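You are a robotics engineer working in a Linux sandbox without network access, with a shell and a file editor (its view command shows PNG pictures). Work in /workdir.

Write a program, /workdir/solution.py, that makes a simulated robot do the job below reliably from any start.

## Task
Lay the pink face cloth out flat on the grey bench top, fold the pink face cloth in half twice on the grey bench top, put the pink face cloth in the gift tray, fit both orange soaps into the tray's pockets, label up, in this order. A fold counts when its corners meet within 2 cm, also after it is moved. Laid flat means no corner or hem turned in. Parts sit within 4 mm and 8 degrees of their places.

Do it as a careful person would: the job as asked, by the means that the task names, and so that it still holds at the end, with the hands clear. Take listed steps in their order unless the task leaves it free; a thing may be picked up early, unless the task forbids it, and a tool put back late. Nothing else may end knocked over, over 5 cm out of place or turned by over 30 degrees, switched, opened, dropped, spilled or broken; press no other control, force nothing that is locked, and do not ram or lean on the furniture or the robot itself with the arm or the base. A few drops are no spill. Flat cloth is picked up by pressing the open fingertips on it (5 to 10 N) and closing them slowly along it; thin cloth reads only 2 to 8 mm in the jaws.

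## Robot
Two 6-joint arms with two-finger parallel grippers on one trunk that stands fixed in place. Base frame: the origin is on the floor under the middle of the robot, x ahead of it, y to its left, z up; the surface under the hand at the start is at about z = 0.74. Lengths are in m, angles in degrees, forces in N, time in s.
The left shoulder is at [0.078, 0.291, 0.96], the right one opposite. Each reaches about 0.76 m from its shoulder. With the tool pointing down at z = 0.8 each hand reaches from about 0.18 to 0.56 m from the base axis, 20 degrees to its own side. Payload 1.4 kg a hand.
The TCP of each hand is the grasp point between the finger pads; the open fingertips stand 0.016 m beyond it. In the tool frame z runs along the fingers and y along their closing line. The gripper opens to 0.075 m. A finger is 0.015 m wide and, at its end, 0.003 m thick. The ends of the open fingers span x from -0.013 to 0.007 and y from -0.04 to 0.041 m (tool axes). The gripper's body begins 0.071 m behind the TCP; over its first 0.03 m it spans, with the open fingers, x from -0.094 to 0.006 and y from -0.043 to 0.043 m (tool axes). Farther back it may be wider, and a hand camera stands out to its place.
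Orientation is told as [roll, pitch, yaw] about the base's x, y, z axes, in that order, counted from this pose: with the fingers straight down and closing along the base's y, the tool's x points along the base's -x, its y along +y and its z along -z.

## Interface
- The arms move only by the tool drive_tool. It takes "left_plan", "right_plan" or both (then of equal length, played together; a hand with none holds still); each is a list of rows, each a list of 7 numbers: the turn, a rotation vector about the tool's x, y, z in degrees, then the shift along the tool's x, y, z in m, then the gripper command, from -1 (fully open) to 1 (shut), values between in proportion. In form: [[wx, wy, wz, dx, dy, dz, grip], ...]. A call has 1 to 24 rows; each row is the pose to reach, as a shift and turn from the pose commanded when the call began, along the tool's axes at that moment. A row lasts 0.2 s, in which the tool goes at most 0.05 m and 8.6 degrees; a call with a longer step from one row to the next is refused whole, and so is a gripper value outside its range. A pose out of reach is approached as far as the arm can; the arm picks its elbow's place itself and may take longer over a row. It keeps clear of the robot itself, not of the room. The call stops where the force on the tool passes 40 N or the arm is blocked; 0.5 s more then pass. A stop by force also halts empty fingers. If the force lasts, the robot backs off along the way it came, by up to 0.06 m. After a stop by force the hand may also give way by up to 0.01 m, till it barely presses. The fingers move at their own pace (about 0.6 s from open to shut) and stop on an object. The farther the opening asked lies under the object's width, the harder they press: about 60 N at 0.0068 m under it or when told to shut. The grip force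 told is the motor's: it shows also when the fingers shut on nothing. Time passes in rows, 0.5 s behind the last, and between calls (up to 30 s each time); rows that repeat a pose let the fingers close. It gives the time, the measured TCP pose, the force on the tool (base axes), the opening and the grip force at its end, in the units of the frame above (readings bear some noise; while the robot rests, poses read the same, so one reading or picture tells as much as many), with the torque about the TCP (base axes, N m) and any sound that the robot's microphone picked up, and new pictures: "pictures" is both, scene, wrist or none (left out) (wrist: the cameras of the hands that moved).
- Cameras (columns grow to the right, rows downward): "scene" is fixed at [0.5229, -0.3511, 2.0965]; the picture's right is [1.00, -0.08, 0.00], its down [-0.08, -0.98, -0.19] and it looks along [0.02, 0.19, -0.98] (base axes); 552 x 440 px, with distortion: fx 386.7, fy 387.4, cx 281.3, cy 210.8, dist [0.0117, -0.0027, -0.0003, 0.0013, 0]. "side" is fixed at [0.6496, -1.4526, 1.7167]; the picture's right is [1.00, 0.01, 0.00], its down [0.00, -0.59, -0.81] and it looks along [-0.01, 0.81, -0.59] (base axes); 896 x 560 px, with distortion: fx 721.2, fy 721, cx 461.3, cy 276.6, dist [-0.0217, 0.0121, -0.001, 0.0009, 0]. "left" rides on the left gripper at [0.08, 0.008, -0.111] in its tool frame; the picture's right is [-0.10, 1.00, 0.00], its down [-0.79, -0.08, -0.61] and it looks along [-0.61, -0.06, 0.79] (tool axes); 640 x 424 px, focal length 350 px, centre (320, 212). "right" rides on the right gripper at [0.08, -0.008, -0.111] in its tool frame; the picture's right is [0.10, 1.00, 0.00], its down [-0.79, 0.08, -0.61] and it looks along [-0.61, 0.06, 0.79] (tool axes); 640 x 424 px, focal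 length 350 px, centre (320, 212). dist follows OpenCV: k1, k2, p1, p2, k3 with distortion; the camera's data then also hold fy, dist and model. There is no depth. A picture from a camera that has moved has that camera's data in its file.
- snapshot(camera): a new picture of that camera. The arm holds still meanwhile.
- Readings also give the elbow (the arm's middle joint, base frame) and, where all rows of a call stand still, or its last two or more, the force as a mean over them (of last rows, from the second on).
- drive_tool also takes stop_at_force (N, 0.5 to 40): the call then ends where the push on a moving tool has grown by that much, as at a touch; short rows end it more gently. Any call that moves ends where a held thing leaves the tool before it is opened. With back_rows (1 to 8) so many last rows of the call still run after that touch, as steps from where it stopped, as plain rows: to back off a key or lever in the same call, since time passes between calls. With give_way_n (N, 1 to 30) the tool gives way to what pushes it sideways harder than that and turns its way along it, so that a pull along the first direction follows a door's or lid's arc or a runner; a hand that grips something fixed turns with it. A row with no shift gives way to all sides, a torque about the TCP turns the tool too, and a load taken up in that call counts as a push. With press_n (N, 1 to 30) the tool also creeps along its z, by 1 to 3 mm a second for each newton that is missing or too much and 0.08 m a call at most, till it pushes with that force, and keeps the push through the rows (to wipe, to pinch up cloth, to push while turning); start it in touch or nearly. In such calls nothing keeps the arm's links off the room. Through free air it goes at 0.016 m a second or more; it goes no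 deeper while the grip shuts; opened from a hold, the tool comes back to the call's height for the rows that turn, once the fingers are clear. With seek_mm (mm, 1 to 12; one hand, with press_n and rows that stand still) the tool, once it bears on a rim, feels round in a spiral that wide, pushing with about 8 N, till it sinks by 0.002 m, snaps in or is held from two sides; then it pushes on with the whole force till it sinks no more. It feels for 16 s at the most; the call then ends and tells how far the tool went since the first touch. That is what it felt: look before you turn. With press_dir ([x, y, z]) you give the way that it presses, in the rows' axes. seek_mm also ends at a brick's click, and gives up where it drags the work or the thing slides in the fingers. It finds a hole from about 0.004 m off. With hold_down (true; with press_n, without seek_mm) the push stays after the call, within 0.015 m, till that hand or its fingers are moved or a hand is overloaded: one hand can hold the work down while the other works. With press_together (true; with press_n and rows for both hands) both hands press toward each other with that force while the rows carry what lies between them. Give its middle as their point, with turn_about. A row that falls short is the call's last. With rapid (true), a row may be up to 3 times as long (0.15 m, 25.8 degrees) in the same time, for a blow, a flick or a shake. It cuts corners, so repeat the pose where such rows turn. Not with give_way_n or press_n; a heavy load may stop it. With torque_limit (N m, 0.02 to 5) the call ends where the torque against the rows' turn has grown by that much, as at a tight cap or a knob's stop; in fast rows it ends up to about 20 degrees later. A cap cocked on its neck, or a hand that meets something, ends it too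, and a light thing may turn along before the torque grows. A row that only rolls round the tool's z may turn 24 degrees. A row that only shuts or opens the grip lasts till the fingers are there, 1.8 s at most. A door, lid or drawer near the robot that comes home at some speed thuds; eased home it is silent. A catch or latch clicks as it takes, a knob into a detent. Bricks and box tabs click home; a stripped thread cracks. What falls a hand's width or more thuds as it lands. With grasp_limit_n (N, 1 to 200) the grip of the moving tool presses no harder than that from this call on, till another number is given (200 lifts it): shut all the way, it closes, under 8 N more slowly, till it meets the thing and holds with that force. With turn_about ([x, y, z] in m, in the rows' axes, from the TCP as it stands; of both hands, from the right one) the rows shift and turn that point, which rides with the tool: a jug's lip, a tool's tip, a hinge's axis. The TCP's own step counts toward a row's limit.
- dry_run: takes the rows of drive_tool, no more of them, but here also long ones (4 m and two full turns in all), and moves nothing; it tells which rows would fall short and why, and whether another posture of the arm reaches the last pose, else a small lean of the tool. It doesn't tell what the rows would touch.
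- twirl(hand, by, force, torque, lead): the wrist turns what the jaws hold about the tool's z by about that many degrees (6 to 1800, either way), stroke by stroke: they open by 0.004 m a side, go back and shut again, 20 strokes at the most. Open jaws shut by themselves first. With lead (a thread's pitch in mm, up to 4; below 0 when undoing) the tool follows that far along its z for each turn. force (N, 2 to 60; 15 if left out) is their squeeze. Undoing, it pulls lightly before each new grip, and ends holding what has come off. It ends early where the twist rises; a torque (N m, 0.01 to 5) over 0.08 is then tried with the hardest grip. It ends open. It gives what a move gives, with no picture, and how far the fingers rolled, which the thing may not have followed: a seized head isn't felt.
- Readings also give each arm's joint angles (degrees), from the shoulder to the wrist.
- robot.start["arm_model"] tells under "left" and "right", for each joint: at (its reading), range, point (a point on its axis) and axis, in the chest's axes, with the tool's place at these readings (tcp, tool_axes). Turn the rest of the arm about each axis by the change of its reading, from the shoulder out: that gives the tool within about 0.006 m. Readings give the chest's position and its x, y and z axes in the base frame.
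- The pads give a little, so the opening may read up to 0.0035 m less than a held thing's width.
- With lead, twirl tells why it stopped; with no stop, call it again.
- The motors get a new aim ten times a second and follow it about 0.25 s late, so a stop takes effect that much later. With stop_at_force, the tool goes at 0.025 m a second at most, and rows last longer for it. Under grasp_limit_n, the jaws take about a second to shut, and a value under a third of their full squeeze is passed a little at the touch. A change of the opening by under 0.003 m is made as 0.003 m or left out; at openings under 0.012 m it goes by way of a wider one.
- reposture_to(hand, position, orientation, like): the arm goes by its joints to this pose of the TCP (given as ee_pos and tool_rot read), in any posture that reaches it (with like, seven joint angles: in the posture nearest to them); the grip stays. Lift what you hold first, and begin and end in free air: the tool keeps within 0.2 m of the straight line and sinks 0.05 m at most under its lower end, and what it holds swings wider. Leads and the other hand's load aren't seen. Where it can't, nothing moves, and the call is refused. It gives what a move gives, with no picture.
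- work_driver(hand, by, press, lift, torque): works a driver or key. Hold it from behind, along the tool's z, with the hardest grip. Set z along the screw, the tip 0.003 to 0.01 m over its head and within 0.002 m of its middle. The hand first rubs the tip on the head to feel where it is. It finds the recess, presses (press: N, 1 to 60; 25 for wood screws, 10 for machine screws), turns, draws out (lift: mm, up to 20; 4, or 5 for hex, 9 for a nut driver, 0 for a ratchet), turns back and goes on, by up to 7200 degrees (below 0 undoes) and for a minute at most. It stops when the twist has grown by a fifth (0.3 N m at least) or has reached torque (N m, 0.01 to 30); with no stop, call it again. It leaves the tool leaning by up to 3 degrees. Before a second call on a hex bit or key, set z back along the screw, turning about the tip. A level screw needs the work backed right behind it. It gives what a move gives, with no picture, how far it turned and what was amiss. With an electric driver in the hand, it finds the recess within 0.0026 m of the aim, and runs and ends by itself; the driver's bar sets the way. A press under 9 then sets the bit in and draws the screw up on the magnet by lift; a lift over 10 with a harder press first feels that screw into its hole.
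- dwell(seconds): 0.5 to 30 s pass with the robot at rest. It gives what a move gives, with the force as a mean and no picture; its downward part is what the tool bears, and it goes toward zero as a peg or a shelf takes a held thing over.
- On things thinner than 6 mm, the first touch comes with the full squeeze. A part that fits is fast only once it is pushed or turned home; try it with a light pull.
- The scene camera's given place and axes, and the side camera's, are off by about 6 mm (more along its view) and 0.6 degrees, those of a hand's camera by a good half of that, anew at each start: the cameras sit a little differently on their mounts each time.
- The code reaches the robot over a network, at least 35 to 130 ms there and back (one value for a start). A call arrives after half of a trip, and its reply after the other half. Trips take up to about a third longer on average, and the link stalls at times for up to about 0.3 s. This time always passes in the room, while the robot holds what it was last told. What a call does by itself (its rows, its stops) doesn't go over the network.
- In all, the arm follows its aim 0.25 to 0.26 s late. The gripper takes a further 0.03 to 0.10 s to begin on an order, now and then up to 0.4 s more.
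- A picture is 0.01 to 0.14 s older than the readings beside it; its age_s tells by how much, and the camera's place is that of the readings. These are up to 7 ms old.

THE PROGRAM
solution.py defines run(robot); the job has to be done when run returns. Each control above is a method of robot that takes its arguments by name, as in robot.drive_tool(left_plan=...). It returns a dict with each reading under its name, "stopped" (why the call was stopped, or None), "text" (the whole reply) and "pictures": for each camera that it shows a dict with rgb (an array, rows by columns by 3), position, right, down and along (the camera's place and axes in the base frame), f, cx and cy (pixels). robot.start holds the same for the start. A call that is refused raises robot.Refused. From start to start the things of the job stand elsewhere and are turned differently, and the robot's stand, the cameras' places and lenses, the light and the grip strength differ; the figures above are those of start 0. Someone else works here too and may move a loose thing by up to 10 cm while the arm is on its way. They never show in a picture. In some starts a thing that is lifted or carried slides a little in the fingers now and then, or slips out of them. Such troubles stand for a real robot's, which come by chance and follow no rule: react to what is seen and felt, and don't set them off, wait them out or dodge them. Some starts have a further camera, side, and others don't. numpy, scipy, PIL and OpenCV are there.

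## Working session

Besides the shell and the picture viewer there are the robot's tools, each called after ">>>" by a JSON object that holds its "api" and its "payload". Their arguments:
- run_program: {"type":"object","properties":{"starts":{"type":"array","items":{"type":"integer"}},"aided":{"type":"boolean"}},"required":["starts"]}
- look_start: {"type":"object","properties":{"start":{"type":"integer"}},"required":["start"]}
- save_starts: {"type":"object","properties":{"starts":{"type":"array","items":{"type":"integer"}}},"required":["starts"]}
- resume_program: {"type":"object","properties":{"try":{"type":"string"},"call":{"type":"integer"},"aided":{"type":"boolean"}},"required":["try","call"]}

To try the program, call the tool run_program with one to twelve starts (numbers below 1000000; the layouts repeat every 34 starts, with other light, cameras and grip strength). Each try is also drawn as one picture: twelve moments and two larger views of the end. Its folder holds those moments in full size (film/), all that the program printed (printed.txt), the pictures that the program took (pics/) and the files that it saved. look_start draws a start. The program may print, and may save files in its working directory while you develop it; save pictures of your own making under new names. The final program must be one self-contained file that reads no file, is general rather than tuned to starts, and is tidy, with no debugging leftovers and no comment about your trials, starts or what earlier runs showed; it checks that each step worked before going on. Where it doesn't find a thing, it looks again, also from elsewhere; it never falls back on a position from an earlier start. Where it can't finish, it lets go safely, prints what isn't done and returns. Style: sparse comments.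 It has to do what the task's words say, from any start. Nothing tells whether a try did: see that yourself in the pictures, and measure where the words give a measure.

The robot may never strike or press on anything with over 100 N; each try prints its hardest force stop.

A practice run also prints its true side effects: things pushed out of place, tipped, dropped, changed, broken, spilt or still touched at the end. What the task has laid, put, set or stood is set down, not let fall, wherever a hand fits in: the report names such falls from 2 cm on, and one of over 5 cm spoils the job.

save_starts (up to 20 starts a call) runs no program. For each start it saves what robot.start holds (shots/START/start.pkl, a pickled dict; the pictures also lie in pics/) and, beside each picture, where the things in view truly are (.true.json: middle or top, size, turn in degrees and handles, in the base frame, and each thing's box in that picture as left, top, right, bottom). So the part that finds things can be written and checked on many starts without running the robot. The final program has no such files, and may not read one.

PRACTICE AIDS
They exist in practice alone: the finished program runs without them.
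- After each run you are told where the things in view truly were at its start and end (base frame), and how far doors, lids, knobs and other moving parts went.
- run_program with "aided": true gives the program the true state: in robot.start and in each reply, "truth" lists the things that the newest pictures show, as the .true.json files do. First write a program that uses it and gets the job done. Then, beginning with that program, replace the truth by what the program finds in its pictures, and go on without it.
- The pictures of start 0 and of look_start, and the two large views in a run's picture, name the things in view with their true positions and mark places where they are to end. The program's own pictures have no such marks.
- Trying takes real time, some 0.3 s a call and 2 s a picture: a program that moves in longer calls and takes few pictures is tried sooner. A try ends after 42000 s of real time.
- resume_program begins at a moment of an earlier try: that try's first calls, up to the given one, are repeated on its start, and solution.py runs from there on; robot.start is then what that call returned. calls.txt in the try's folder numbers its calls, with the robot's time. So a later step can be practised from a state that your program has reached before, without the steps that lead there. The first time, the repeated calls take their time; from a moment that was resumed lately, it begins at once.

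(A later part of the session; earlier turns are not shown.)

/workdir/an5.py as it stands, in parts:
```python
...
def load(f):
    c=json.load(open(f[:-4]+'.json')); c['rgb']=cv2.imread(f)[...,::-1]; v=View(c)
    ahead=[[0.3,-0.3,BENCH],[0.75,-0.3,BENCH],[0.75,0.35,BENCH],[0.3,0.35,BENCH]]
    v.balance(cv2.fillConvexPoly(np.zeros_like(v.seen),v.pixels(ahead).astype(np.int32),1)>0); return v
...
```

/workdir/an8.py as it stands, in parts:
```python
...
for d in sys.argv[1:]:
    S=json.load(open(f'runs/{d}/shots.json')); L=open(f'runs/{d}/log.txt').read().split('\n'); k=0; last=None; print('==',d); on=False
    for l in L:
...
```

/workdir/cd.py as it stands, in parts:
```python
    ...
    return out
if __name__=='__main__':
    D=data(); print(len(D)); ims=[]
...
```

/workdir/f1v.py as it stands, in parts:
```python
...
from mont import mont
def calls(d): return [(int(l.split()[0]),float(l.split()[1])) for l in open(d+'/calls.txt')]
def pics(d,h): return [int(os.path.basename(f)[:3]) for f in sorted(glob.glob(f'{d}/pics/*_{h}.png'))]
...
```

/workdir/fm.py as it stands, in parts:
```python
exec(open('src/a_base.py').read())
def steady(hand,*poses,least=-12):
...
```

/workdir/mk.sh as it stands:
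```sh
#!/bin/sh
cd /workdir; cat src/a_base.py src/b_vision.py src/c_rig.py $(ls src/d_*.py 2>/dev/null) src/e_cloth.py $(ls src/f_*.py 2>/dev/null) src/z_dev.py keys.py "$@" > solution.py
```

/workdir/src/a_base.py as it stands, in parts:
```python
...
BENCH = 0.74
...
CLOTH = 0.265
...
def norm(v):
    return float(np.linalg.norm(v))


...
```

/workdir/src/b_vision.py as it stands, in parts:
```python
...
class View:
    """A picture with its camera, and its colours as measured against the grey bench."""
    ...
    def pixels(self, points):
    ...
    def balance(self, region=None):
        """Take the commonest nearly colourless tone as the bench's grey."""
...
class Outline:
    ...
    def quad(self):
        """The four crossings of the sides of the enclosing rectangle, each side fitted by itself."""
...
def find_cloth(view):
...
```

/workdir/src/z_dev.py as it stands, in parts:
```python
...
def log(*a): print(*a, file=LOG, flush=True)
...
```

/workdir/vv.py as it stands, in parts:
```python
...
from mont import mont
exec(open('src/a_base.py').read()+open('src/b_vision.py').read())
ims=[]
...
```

View /workdir/v/m0.png

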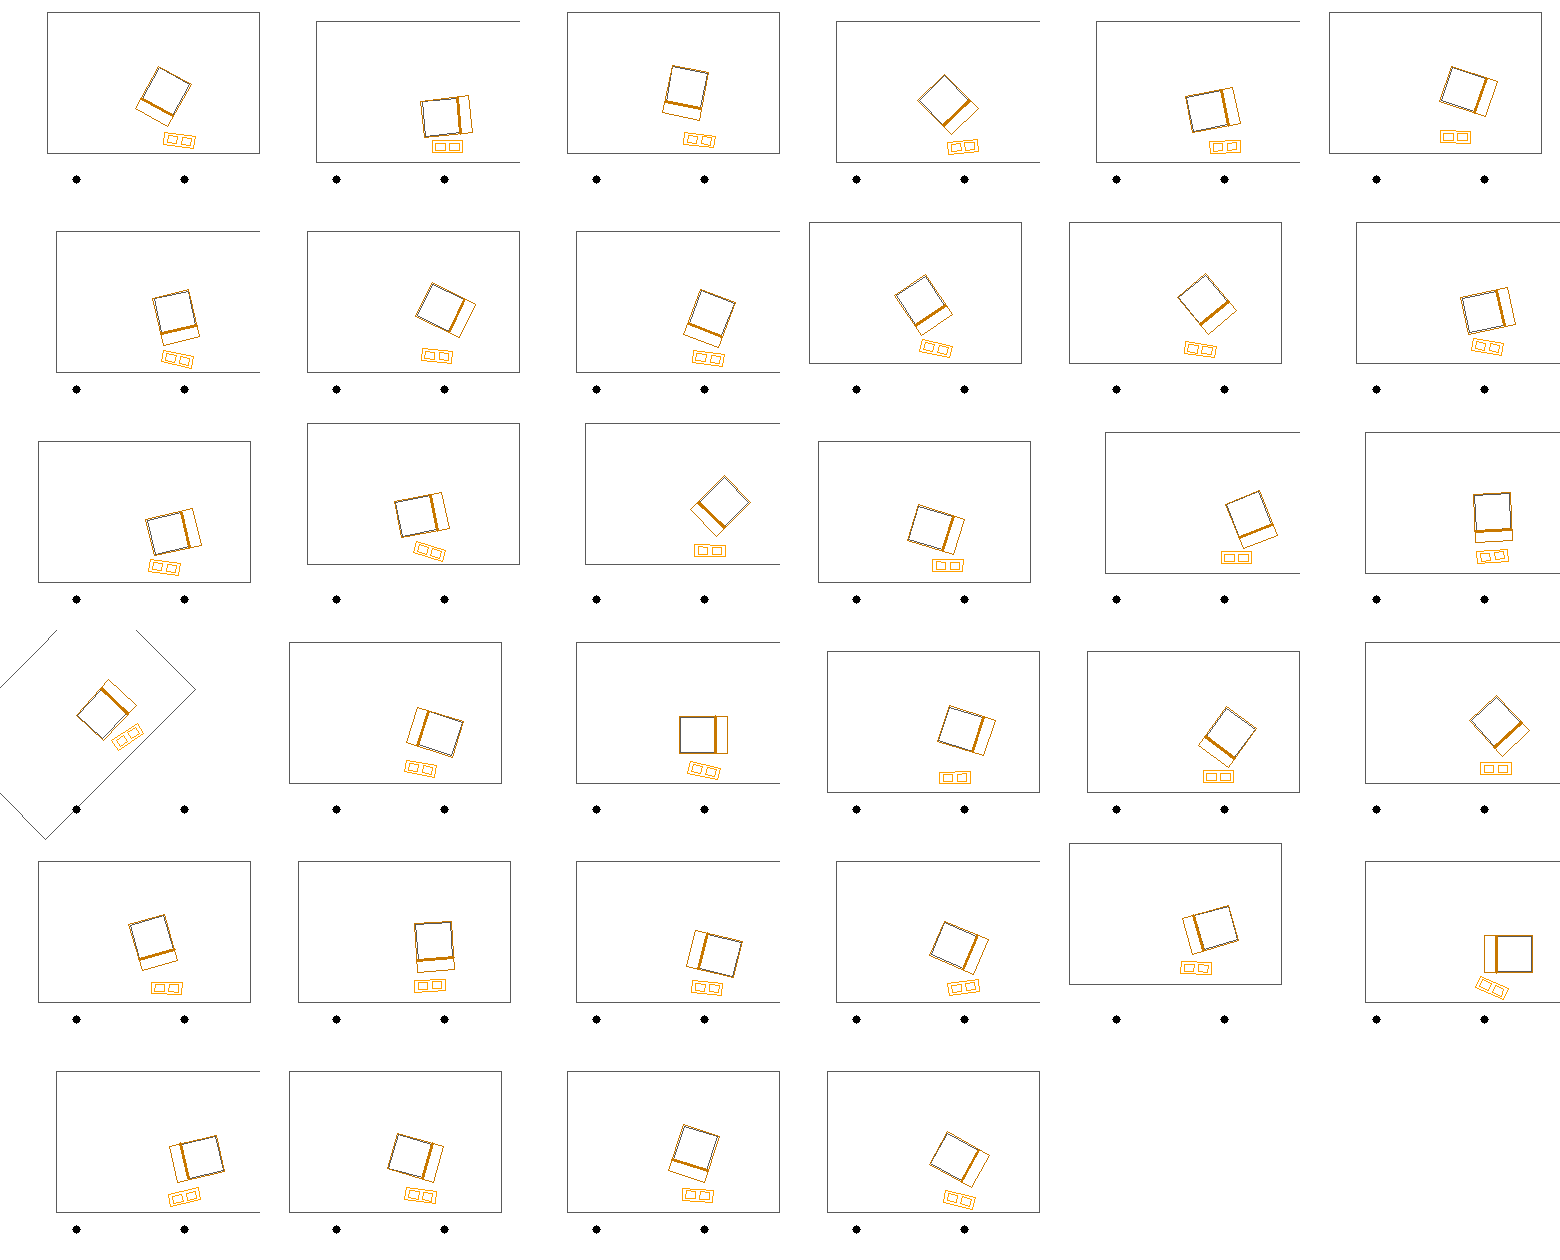

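```bash
cd /workdir; cat > an9.py <<'E'
import glob,re,json,cv2,pickle,numpy as np
G={}; exec(open('src/a_base.py').read()+open('src/b_vision.py').read()+open('src/c_rig.py').read()+open('src/d_things.py').read(),G); globals().update({k:v for k,v in G.items() if not k.startswith('__')})
def pic(f):
    d=json.load(open(f[:-3]+'json')); d['rgb']=cv2.imread(f)[...,::-1]; return d
def scene(f):
    view=View(pic(f)); ahead = [[0.3, -0.3, BENCH], [0.75, -0.3, BENCH], [0.75, 0.35, BENCH], [0.3, 0.35, BENCH]]
    view.balance(cv2.fillConvexPoly(np.zeros_like(view.seen), view.pixels(ahead).astype(np.int32), 1)>0); return view
if __name__=='__main__':
  out=[]
  for d in sorted(glob.glob('runs/02[6-8]_*')+glob.glob('runs/03[2-9]_*')+glob.glob('runs/04*')):
    try: t=open(d+'/log.txt').read(); calls={int(l.split()[0]):float(l.split()[1]) for l in open(d+'/calls.txt') if l.split()[0].isdigit()}
    except Exception: continue
    fs=sorted(glob.glob(d+'/pics/*scene.png')); flat=None
    for m in re.finditer(r'^LOOK t=(\d+)/\d+ area=([\d.]+).*oc=(.*)\n(.*)',t,re.M):
        tag=re.match(r'ST (fold1|fold2)',m.group(4)); a=float(m.group(2))
        if not tag and a<0.96: continue
        f=min(fs,key=lambda f:abs(calls.get(int(f.split('/')[-1][:3]),-99)-int(m.group(1))))
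        o=find_cloth(scene(f)); q=o.quad(); q=np.roll(q,-int(np.argmin((q+np.roll(q,-1,0))[:,0])),0)
        if not tag: flat=q; continue
        out.append(dict(d=d,f=f,tag=tag.group(1),line=m.group(4),q=q,flat=flat,area=a,oc=np.array(eval(m.group(3))),pts=o.points))
  pickle.dump(out,open('v/folds.pkl','wb'))
  for r in out:
    q=r['q']; s=np.linalg.norm(q-np.roll(q,-1,0),axis=1)*1000; F=np.linalg.norm(r['flat']-np.roll(r['flat'],-1,0),axis=1)*1000 if r['flat'] is not None else np.zeros(4)
    print(r['d'][5:].replace('start',''),r['area'],'near,right,far,left',s.round().astype(int),'flat',round(F.mean()),r['line'][3:].split(' z ')[0])
E
python3 an9.py | sort -k10 | cut -c1-130 | sed 's/near,right,far,left//' | awk '{print}' | sort -s -t'f' -k1,1 | (grep fold1; true) ; python3 - <<'E'
import pickle,numpy as np
for r in pickle.load(open('/workdir/v/folds.pkl','rb')):
    if r['tag']=='fold2' and r['area']<0.4:
        q=r['q']; s=np.linalg.norm(q-np.roll(q,-1,0),axis=1)*1000; F=np.linalg.norm(r['flat']-np.roll(r['flat'],-1,0),axis=1)*1000 if r['flat'] is not None else np.zeros(4)
        print(r['d'][5:].replace('start',''),r['area'],s.round().astype(int),round(F.mean()),r['line'][9:].split(' z ')[0])
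E
```

```text
026_10 0.53  [270 269 271 243] flat 269 fold1 B-A[1, -7] C-D[15, -12]
026_12 0.52  [270 256 267 249] flat 268 fold1 B-A[0, -8] C-D[12, -10]
026_19 0.53  [267 261 271 242] flat 269 fold1 B-A[-12, -3] C-D[10, -13]
026_2 0.51  [260 253 270 246] flat 261 fold1 B-A[-2, -9] C-D[10, -11]
026_22 0.51  [277 288 267 191] flat 262 fold1 B-A[-1, -10] C-D[16, -10]
026_26 0.54  [266 256 271 223] flat 267 fold1 B-A[-38, -25] C-D[14, -35]
026_3 0.52  [307 295 271 142] flat 266 fold1 B-A[-11, -7] C-D[6, -9]
026_33 0.51  [273 274 267 198] flat 262 fold1 B-A[-10, -13] C-D[5, -17]
026_4 0.51  [264 245 271 250] flat 267 fold1 B-A[-9, -10] C-D[7, -16]
026_5 0.52  [275 182 276 294] flat 270 fold1 B-A[-7, -5] C-D[4, -5]
026_8 0.53  [267 225 271 258] flat 271 fold1 B-A[-6, -5] C-D[12, -12]
026_9 0.52  [262 255 268 240] flat 263 fold1 B-A[12, -10] C-D[17, -13]
028_10 0.52  [271 275 271 229] flat 268 fold1 B-A[3, -5] C-D[4, -8]
028_12 0.54  [266 247 269 255] flat 267 fold1 B-A[-28, -7] C-D[-6, -13]
028_19 0.52  [266 260 272 242] flat 268 fold1 B-A[-9, -7] C-D[4, -14]
028_2 0.5  [253 247 272 254] flat 261 fold1 B-A[-1, -8] C-D[2, -11]
028_22 0.52  [276 286 268 198] flat 258 fold1 B-A[-12, -6] C-D[-3, -12]
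028_3 0.52  [291 281 270 173] flat 256 fold1 B-A[-6, -2] C-D[-9, -8]
028_33 0.51  [271 257 269 210] flat 242 fold1 B-A[-3, -1] C-D[-20, -4]
028_4 0.52  [267 244 269 250] flat 267 fold1 B-A[-12, -3] C-D[-11, -9]
028_5 0.52  [281 199 269 276] flat 270 fold1 B-A[6, -1] C-D[1, -2]
028_8 0.52  [272 226 272 268] flat 271 fold1 B-A[-6, -8] C-D[-4, -9]
028_9 0.52  [257 270 268 243] flat 243 fold1 B-A[6, -11] C-D[17, -10]
032_4 0.51  [265 245 269 254] flat 266 fold1 B-A[-6, -6] C-D[3, -8]
038_10 0.55  [271 272 270 238] flat 269 fold1 B-A[14, -9] C-D[30, -12]
038_19 0.53  [264 255 271 260] flat 268 fold1 B-A[1, -16] C-D[19, -18]
038_4 0.52  [262 242 271 262] flat 267 fold1 B-A[6, -11] C-D[21, -18]
038_5 0.52  [285 193 269 282] flat 269 fold1 B-A[-4, -2] C-D[6, -9]
039_12 0.53  [262 242 272 258] flat 227 fold1 B-A[-6, -11] C-D[12, -14]
039_2 0.51  [262 253 268 248] flat 260 fold1 B-A[-8, -14] C-D[10, -16]
039_22 0.51  [282 292 269 187] flat 219 fold1 B-A[-8, -2] C-D[-8, -10]
039_3 0.52  [310 309 270 154] flat 257 fold1 B-A[-11, -5] C-D[1, -12]
040_0 0.51  [270 216 267 232] flat 267 fold1 B-A[2, -4] C-D[8, -7]
040_11 0.51  [268 247 269 249] flat 266 fold1 B-A[3, -8] C-D[3, -8]
040_13 0.51  [261 180 279 275] flat 242 fold1 B-A[-11, -18] C-D[14, -25]
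040_14 0.52  [251 242 276 273] flat 268 fold1 B-A[-7, -11] C-D[8, -14]
040_16 0.52  [269 238 271 247] flat 268 fold1 B-A[0, -10] C-D[3, -14]
040_17 0.52  [279 193 269 265] flat 267 fold1 B-A[-9, -7] C-D[-5, -10]
040_20 0.51  [278 181 267 260] flat 266 fold1 B-A[10, -8] C-D[29, -14]
040_21 0.53  [273 284 269 223] flat 264 fold1 B-A[-5, -10] C-D[1, -11]
040_23 0.54  [276 203 266 260] flat 267 fold1 B-A[19, 6] C-D[20, 1]
040_6 0.52  [269 237 266 243] flat 240 fold1 B-A[-6, -4] C-D[-7, -6]
040_7 0.51  [274 269 268 186] flat 264 fold1 B-A[4, -8] C-D[21, -10]
026_10 0.28 [136 144 147 135] 269 B[0, -8] C[8, -7] D[-5, 6] max=18
026_12 0.28 [273 131 273 137] 268 B[-1, -7] C[-11, -6] D[-20, 7] max=24
026_19 0.28 [275 139 273 134] 269 B[-10, -6] C[-16, -5] D[-25, 2] max=25
026_2 0.26 [268 130 277 133] 261 B[-1, -10] C[1, 0] D[-2, 16] max=26
026_22 0.28 [269 128 277 137] 262 B[-2, -10] C[-28, -23] D[-41, -16] max=44
026_26 0.32 [282 147 282 129] 267 B[-33, -32] C[-11, 38] D[-106, 98] max=153
026_3 0.28 [271 134 277 134] 266 B[-10, -4] C[-7, 19] D[-13, 29] max=33
026_33 0.26 [269 133 283 132] 262 B[-9, -13] C[-6, -3] D[-19, 0] max=19
026_4 0.27 [272 134 273 132] 267 B[-10, -9] C[-18, 0] D[-34, 13] max=36
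026_5 0.27 [272 135 274 133] 270 B[-7, -2] C[-11, 6] D[-13, 18] max=22
026_8 0.27 [271 132 279 140] 271 B[-5, -6] C[-7, -8] D[-23, 7] max=24
026_9 0.27 [270 133 280 134] 263 B[14, -9] C[12, 8] D[-10, 18] max=35
027_10 0.28 [136 144 147 135] 0 B[0, -8] C[8, -7] D[-5, 6] max=18
028_10 0.27 [134 145 147 131] 268 B[3, -5] C[11, 3] D[-2, 14] max=20
028_12 0.29 [274 147 273 134] 267 B[-27, -6] C[-3, 2] D[7, 10] max=38
028_19 0.28 [270 134 274 136] 268 B[-7, -6] C[-10, 4] D[-4, 23] max=30
028_2 0.33 [145 117 206 178] 261 B[-1, -7] C[-17, 2] D[36, 103] max=117
028_22 0.27 [270 136 273 132] 258 B[-12, -5] C[-18, -4] D[-20, 7] max=21
028_3 0.36 [162 136 222 151] 256 B-A[-6, -2] C-D[-52, -178]
028_3 0.21 [162 136 222 151] 256 B[-4, -4] C[-16, 2] D[31, 8] max=47
028_33 0.29 [274 130 271 136] 242 B[-2, -2] C[8, 5] D[24, 24] max=36
028_4 0.27 [136 133 139 143] 267 B[-11, -2] C[-12, 0] D[-2, 11] max=16
028_5 0.3 [146 139 159 141] 270 B[6, -2] C[13, 23] D[10, 41] max=43
028_8 0.27 [134 131 147 146] 271 B[-5, -8] C[-5, -7] D[-5, 7] max=15
028_9 0.28 [134 156 147 129] 243 B[5, -11] C[-10, -14] D[-25, 2] max=32
033_10 0.28 [136 144 147 135] 0 B[0, -8] C[8, -7] D[-5, 6] max=18
034_10 0.28 [136 144 147 136] 0 B[0, -8] C[8, -7] D[-5, 6] max=18
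035_10 0.28 [136 144 147 136] 0 B[0, -8] C[8, -7] D[-5, 6] max=18
036_10 0.28 [136 144 147 136] 0 B[0, -8] C[8, -7] D[-5, 6] max=18
037_10 0.28 [136 144 147 136] 0 B[8, 0] C[7, 8] D[-6, -5] max=18
038_10 0.29 [276 137 271 148] 269 B[14, -9] C[23, -12] D[-3, -2] max=27
038_19 0.28 [275 134 278 139] 268 B[0, -15] C[-2, 56] D[-24, 97] max=114
038_4 0.28 [130 152 152 139] 267 B[5, -12] C[19, 6] D[0, 13] max=25
038_5 0.27 [135 136 147 135] 269 B[-5, -3] C[-10, -10] D[-25, 5] max=25
039_12 0.27 [272 135 280 136] 227 B[-6, -13] C[4, -10] D[-9, -3] max=15
039_2 0.28 [143 149 141 134] 260 B[-10, -14] C[16, -16] D[10, -12] max=26
039_22 0.27 [269 134 263 136] 219 B[-7, -2] C[-4, -7] D[-1, 6] max=13
039_3 0.3 [273 136 273 132] 257 B[-12, -6] C[11, -3] D[13, 35] max=48
040_0 0.27 [277 130 271 134] 267 B[2, -5] C[5, -7] D[-4, 8] max=17
040_11 0.28 [272 133 270 132] 266 B[3, -7] C[16, -11] D[8, 2] max=19
040_13 0.28 [271 134 286 132] 242 B[-11, -16] C[13, -3] D[6, 7] max=29
040_14 0.28 [273 135 279 131] 268 B[-8, -10] C[12, -13] D[6, -3] max=19
040_16 0.27 [272 134 275 131] 268 B[-1, -10] C[-1, -12] D[-8, 3] max=17
040_17 0.27 [274 136 271 133] 267 B[-8, -7] C[5, -6] D[8, 3] max=20
040_20 0.26 [271 121 265 150] 266 B[7, -11] C[11, -9] D[-19, -6] max=31
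040_21 0.28 [272 134 279 134] 264 B[-4, -7] C[12, -7] D[9, 7] max=19
040_23 0.29 [272 142 269 139] 267 B[22, 5] C[34, -1] D[16, 16] max=34
040_6 0.27 [272 134 269 136] 240 B[-4, 0] C[-13, -12] D[-4, 7] max=21
040_7 0.28 [272 133 263 139] 264 B[6, -10] C[19, -16] D[7, 5] max=25
```

```bash
cd /workdir; python3 - <<'E'
import re
s=open('an9.py').read()
s=s.replace("""        f=min(fs,key=lambda f:abs(calls.get(int(f.split('/')[-1][:3]),-99)-int(m.group(1))))
        o=find_cloth(scene(f));""","""        near=sorted(fs,key=lambda f:abs(calls.get(int(f.split('/')[-1][:3])-1,-99)-int(m.group(1))))[:3]
        for f in near:
            o=find_cloth(scene(f))
            if o and abs(o.area/CLOTH**2-a)<0.008: break
        else: continue
       """)
s=s.replace("'near,right,far,left',","")
open('an9.py','w').write(s)
E
python3 an9.py > v/folds.txt; grep fold1 v/folds.txt | cut -c1-90; grep fold2 v/folds.txt | grep -v "^03[3-7]\|^027" | cut -c1-100
```

```text
026_10 0.53 [272 131 280 138] flat 269 fold1 B-A[1, -7] C-D[15, -12]
026_12 0.52 [273 131 273 137] flat 268 fold1 B-A[0, -8] C-D[12, -10]
026_19 0.53 [275 139 273 134] flat 269 fold1 B-A[-12, -3] C-D[10, -13]
026_2 0.51 [268 130 277 133] flat 261 fold1 B-A[-2, -9] C-D[10, -11]
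026_22 0.51 [269 128 277 137] flat 262 fold1 B-A[-1, -10] C-D[16, -10]
026_26 0.54 [282 147 282 129] flat 267 fold1 B-A[-38, -25] C-D[14, -35]
026_3 0.52 [271 134 277 134] flat 266 fold1 B-A[-11, -7] C-D[6, -9]
026_33 0.51 [269 133 283 132] flat 262 fold1 B-A[-10, -13] C-D[5, -17]
026_4 0.51 [272 134 273 132] flat 267 fold1 B-A[-9, -10] C-D[7, -16]
026_5 0.52 [272 135 274 133] flat 270 fold1 B-A[-7, -5] C-D[4, -5]
026_8 0.53 [271 132 279 140] flat 271 fold1 B-A[-6, -5] C-D[12, -12]
026_9 0.52 [270 133 280 134] flat 263 fold1 B-A[12, -10] C-D[17, -13]
028_10 0.52 [272 133 278 132] flat 268 fold1 B-A[3, -5] C-D[4, -8]
028_12 0.54 [274 147 273 134] flat 267 fold1 B-A[-28, -7] C-D[-6, -13]
028_19 0.52 [270 134 274 136] flat 268 fold1 B-A[-9, -7] C-D[4, -14]
028_2 0.5 [267 133 278 129] flat 261 fold1 B-A[-1, -8] C-D[2, -11]
028_22 0.52 [270 136 273 132] flat 265 fold1 B-A[-12, -6] C-D[-3, -12]
028_3 0.52 [272 133 272 135] flat 268 fold1 B-A[-6, -2] C-D[-9, -8]
028_33 0.51 [274 130 271 136] flat 266 fold1 B-A[-3, -1] C-D[-20, -4]
028_4 0.52 [274 135 268 137] flat 267 fold1 B-A[-12, -3] C-D[-11, -9]
028_5 0.52 [273 134 274 132] flat 270 fold1 B-A[6, -1] C-D[1, -2]
028_8 0.52 [273 133 274 139] flat 271 fold1 B-A[-6, -8] C-D[-4, -9]
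028_9 0.52 [275 130 277 137] flat 262 fold1 B-A[6, -11] C-D[17, -10]
038_10 0.55 [276 137 271 148] flat 269 fold1 B-A[14, -9] C-D[30, -12]
038_19 0.53 [275 134 278 139] flat 268 fold1 B-A[1, -16] C-D[19, -18]
038_4 0.52 [274 131 275 138] flat 267 fold1 B-A[6, -11] C-D[21, -18]
038_5 0.52 [274 135 272 133] flat 269 fold1 B-A[-4, -2] C-D[6, -9]
039_12 0.53 [272 135 280 136] flat 266 fold1 B-A[-6, -11] C-D[12, -14]
039_2 0.51 [270 134 277 133] flat 260 fold1 B-A[-8, -14] C-D[10, -16]
039_22 0.51 [269 134 263 136] flat 265 fold1 B-A[-8, -2] C-D[-8, -10]
039_3 0.52 [273 136 273 132] flat 267 fold1 B-A[-11, -5] C-D[1, -12]
040_0 0.51 [277 130 271 134] flat 267 fold1 B-A[2, -4] C-D[8, -7]
040_11 0.51 [272 133 270 132] flat 266 fold1 B-A[3, -8] C-D[3, -8]
040_13 0.51 [273 134 288 127] flat 268 fold1 B-A[-11, -18] C-D[14, -25]
040_14 0.52 [273 135 279 131] flat 268 fold1 B-A[-7, -11] C-D[8, -14]
040_16 0.52 [275 132 279 132] flat 268 fold1 B-A[0, -10] C-D[3, -14]
040_17 0.52 [274 136 271 133] flat 267 fold1 B-A[-9, -7] C-D[-5, -10]
040_20 0.51 [271 121 265 150] flat 266 fold1 B-A[10, -8] C-D[29, -14]
040_21 0.53 [274 134 282 134] flat 264 fold1 B-A[-5, -10] C-D[1, -11]
040_23 0.54 [272 142 269 139] flat 267 fold1 B-A[19, 6] C-D[20, 1]
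040_6 0.52 [272 134 269 136] flat 267 fold1 B-A[-6, -4] C-D[-7, -6]
040_7 0.51 [272 133 263 139] flat 264 fold1 B-A[4, -8] C-D[21, -10]
026_10 0.28 [136 144 147 135] flat 269 fold2 B[0, -8] C[8, -7] D[-5, 6] max=18
026_12 0.28 [138 146 143 135] flat 268 fold2 B[-1, -7] C[-11, -6] D[-20, 7] max=24
026_19 0.28 [140 155 138 135] flat 269 fold2 B[-10, -6] C[-16, -5] D[-25, 2] max=25
026_2 0.26 [135 134 146 132] flat 261 fold2 B[-1, -10] C[1, 0] D[-2, 16] max=26
026_22 0.28 [135 164 144 129] flat 262 fold2 B[-2, -10] C[-28, -23] D[-41, -16] max=44
026_26 0.32 [157 152 161 135] flat 267 fold2 B[-33, -32] C[-11, 38] D[-106, 98] max=153
026_3 0.28 [151 134 146 135] flat 266 fold2 B[-10, -4] C[-7, 19] D[-13, 29] max=33
026_33 0.26 [135 133 143 136] flat 262 fold2 B[-9, -13] C[-6, -3] D[-19, 0] max=19
026_4 0.27 [138 136 144 133] flat 267 fold2 B[-10, -9] C[-18, 0] D[-34, 13] max=36
026_5 0.27 [142 134 142 136] flat 270 fold2 B[-7, -2] C[-11, 6] D[-13, 18] max=22
026_8 0.27 [134 133 148 138] flat 271 fold2 B[-5, -6] C[-7, -8] D[-23, 7] max=24
026_9 0.27 [137 136 149 135] flat 263 fold2 B[14, -9] C[12, 8] D[-10, 18] max=35
028_10 0.27 [134 145 147 131] flat 268 fold2 B[3, -5] C[11, 3] D[-2, 14] max=20
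028_12 0.29 [135 155 142 146] flat 267 fold2 B[-27, -6] C[-3, 2] D[7, 10] max=38
028_19 0.28 [136 134 147 141] flat 268 fold2 B[-7, -6] C[-10, 4] D[-4, 23] max=30
028_2 0.33 [145 117 206 178] flat 261 fold2 B[-1, -7] C[-17, 2] D[36, 103] max=117
028_22 0.27 [136 151 139 132] flat 265 fold2 B[-12, -5] C[-18, -4] D[-20, 7] max=21
028_3 0.36 [162 136 222 151] flat 268 fold2 B-A[-6, -2] C-D[-52, -178]
028_3 0.21 [101 156 115 127] flat 268 fold2 B[-4, -4] C[-16, 2] D[31, 8] max=47
028_33 0.29 [134 158 143 138] flat 266 fold2 B[-2, -2] C[8, 5] D[24, 24] max=36
028_4 0.27 [136 133 139 143] flat 267 fold2 B[-11, -2] C[-12, 0] D[-2, 11] max=16
028_5 0.3 [146 139 159 141] flat 270 fold2 B[6, -2] C[13, 23] D[10, 41] max=43
028_8 0.27 [134 131 147 146] flat 271 fold2 B[-5, -8] C[-5, -7] D[-5, 7] max=15
028_9 0.28 [134 156 147 129] flat 262 fold2 B[5, -11] C[-10, -14] D[-25, 2] max=32
038_10 0.29 [137 149 149 145] flat 269 fold2 B[14, -9] C[23, -12] D[-3, -2] max=27
038_19 0.28 [141 132 144 150] flat 268 fold2 B[0, -15] C[-2, 56] D[-24, 97] max=114
038_4 0.28 [130 152 152 139] flat 267 fold2 B[5, -12] C[19, 6] D[0, 13] max=25
038_5 0.27 [135 136 147 135] flat 269 fold2 B[-5, -3] C[-10, -10] D[-25, 5] max=25
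039_12 0.27 [133 137 148 134] flat 266 fold2 B[-6, -13] C[4, -10] D[-9, -3] max=15
039_2 0.28 [143 149 141 134] flat 260 fold2 B[-10, -14] C[16, -16] D[10, -12] max=26
039_22 0.27 [135 133 143 140] flat 265 fold2 B[-7, -2] C[-4, -7] D[-1, 6] max=13
039_3 0.3 [128 151 166 144] flat 267 fold2 B[-12, -6] C[11, -3] D[13, 35] max=48
040_0 0.27 [133 137 143 137] flat 267 fold2 B[2, -5] C[5, -7] D[-4, 8] max=17
040_11 0.28 [138 148 143 138] flat 266 fold2 B[3, -7] C[16, -11] D[8, 2] max=19
040_13 0.52 [273 134 288 127] flat 268 fold2 B-A[-11, -17] C-D[16, -19]
040_13 0.52 [268 135 287 131] flat 268 fold2 B-A[-11, -17] C-D[14, -15]
040_13 0.28 [133 148 149 138] flat 268 fold2 B[-11, -16] C[13, -3] D[6, 7] max=29
040_14 0.28 [139 144 142 136] flat 268 fold2 B[-8, -10] C[12, -13] D[6, -3] max=19
040_16 0.51 [272 134 275 131] flat 268 fold2 B-A[-1, -10] C-D[3, -9]
040_16 0.27 [136 133 148 136] flat 268 fold2 B[-1, -10] C[-1, -12] D[-8, 3] max=17
040_17 0.27 [136 144 140 140] flat 267 fold2 B[-8, -7] C[5, -6] D[8, 3] max=20
040_20 0.26 [129 138 136 141] flat 266 fold2 B[7, -11] C[11, -9] D[-19, -6] max=31
040_21 0.52 [274 134 282 134] flat 264 fold2 B-A[-5, -10] C-D[-3, -8]
040_21 0.52 [272 135 279 134] flat 264 fold2 B-A[-5, -8] C-D[-2, -6]
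040_21 0.28 [137 147 147 140] flat 264 fold2 B[-4, -7] C[12, -7] D[9, 7] max=19
040_23 0.29 [133 156 143 143] flat 267 fold2 B[22, 5] C[34, -1] D[16, 16] max=34
040_6 0.27 [130 135 148 137] flat 267 fold2 B[-4, 0] C[-13, -12] D[-4, 7] max=21
040_7 0.28 [133 148 145 137] flat 264 fold2 B[6, -10] C[19, -16] D[7, 5] max=25
```

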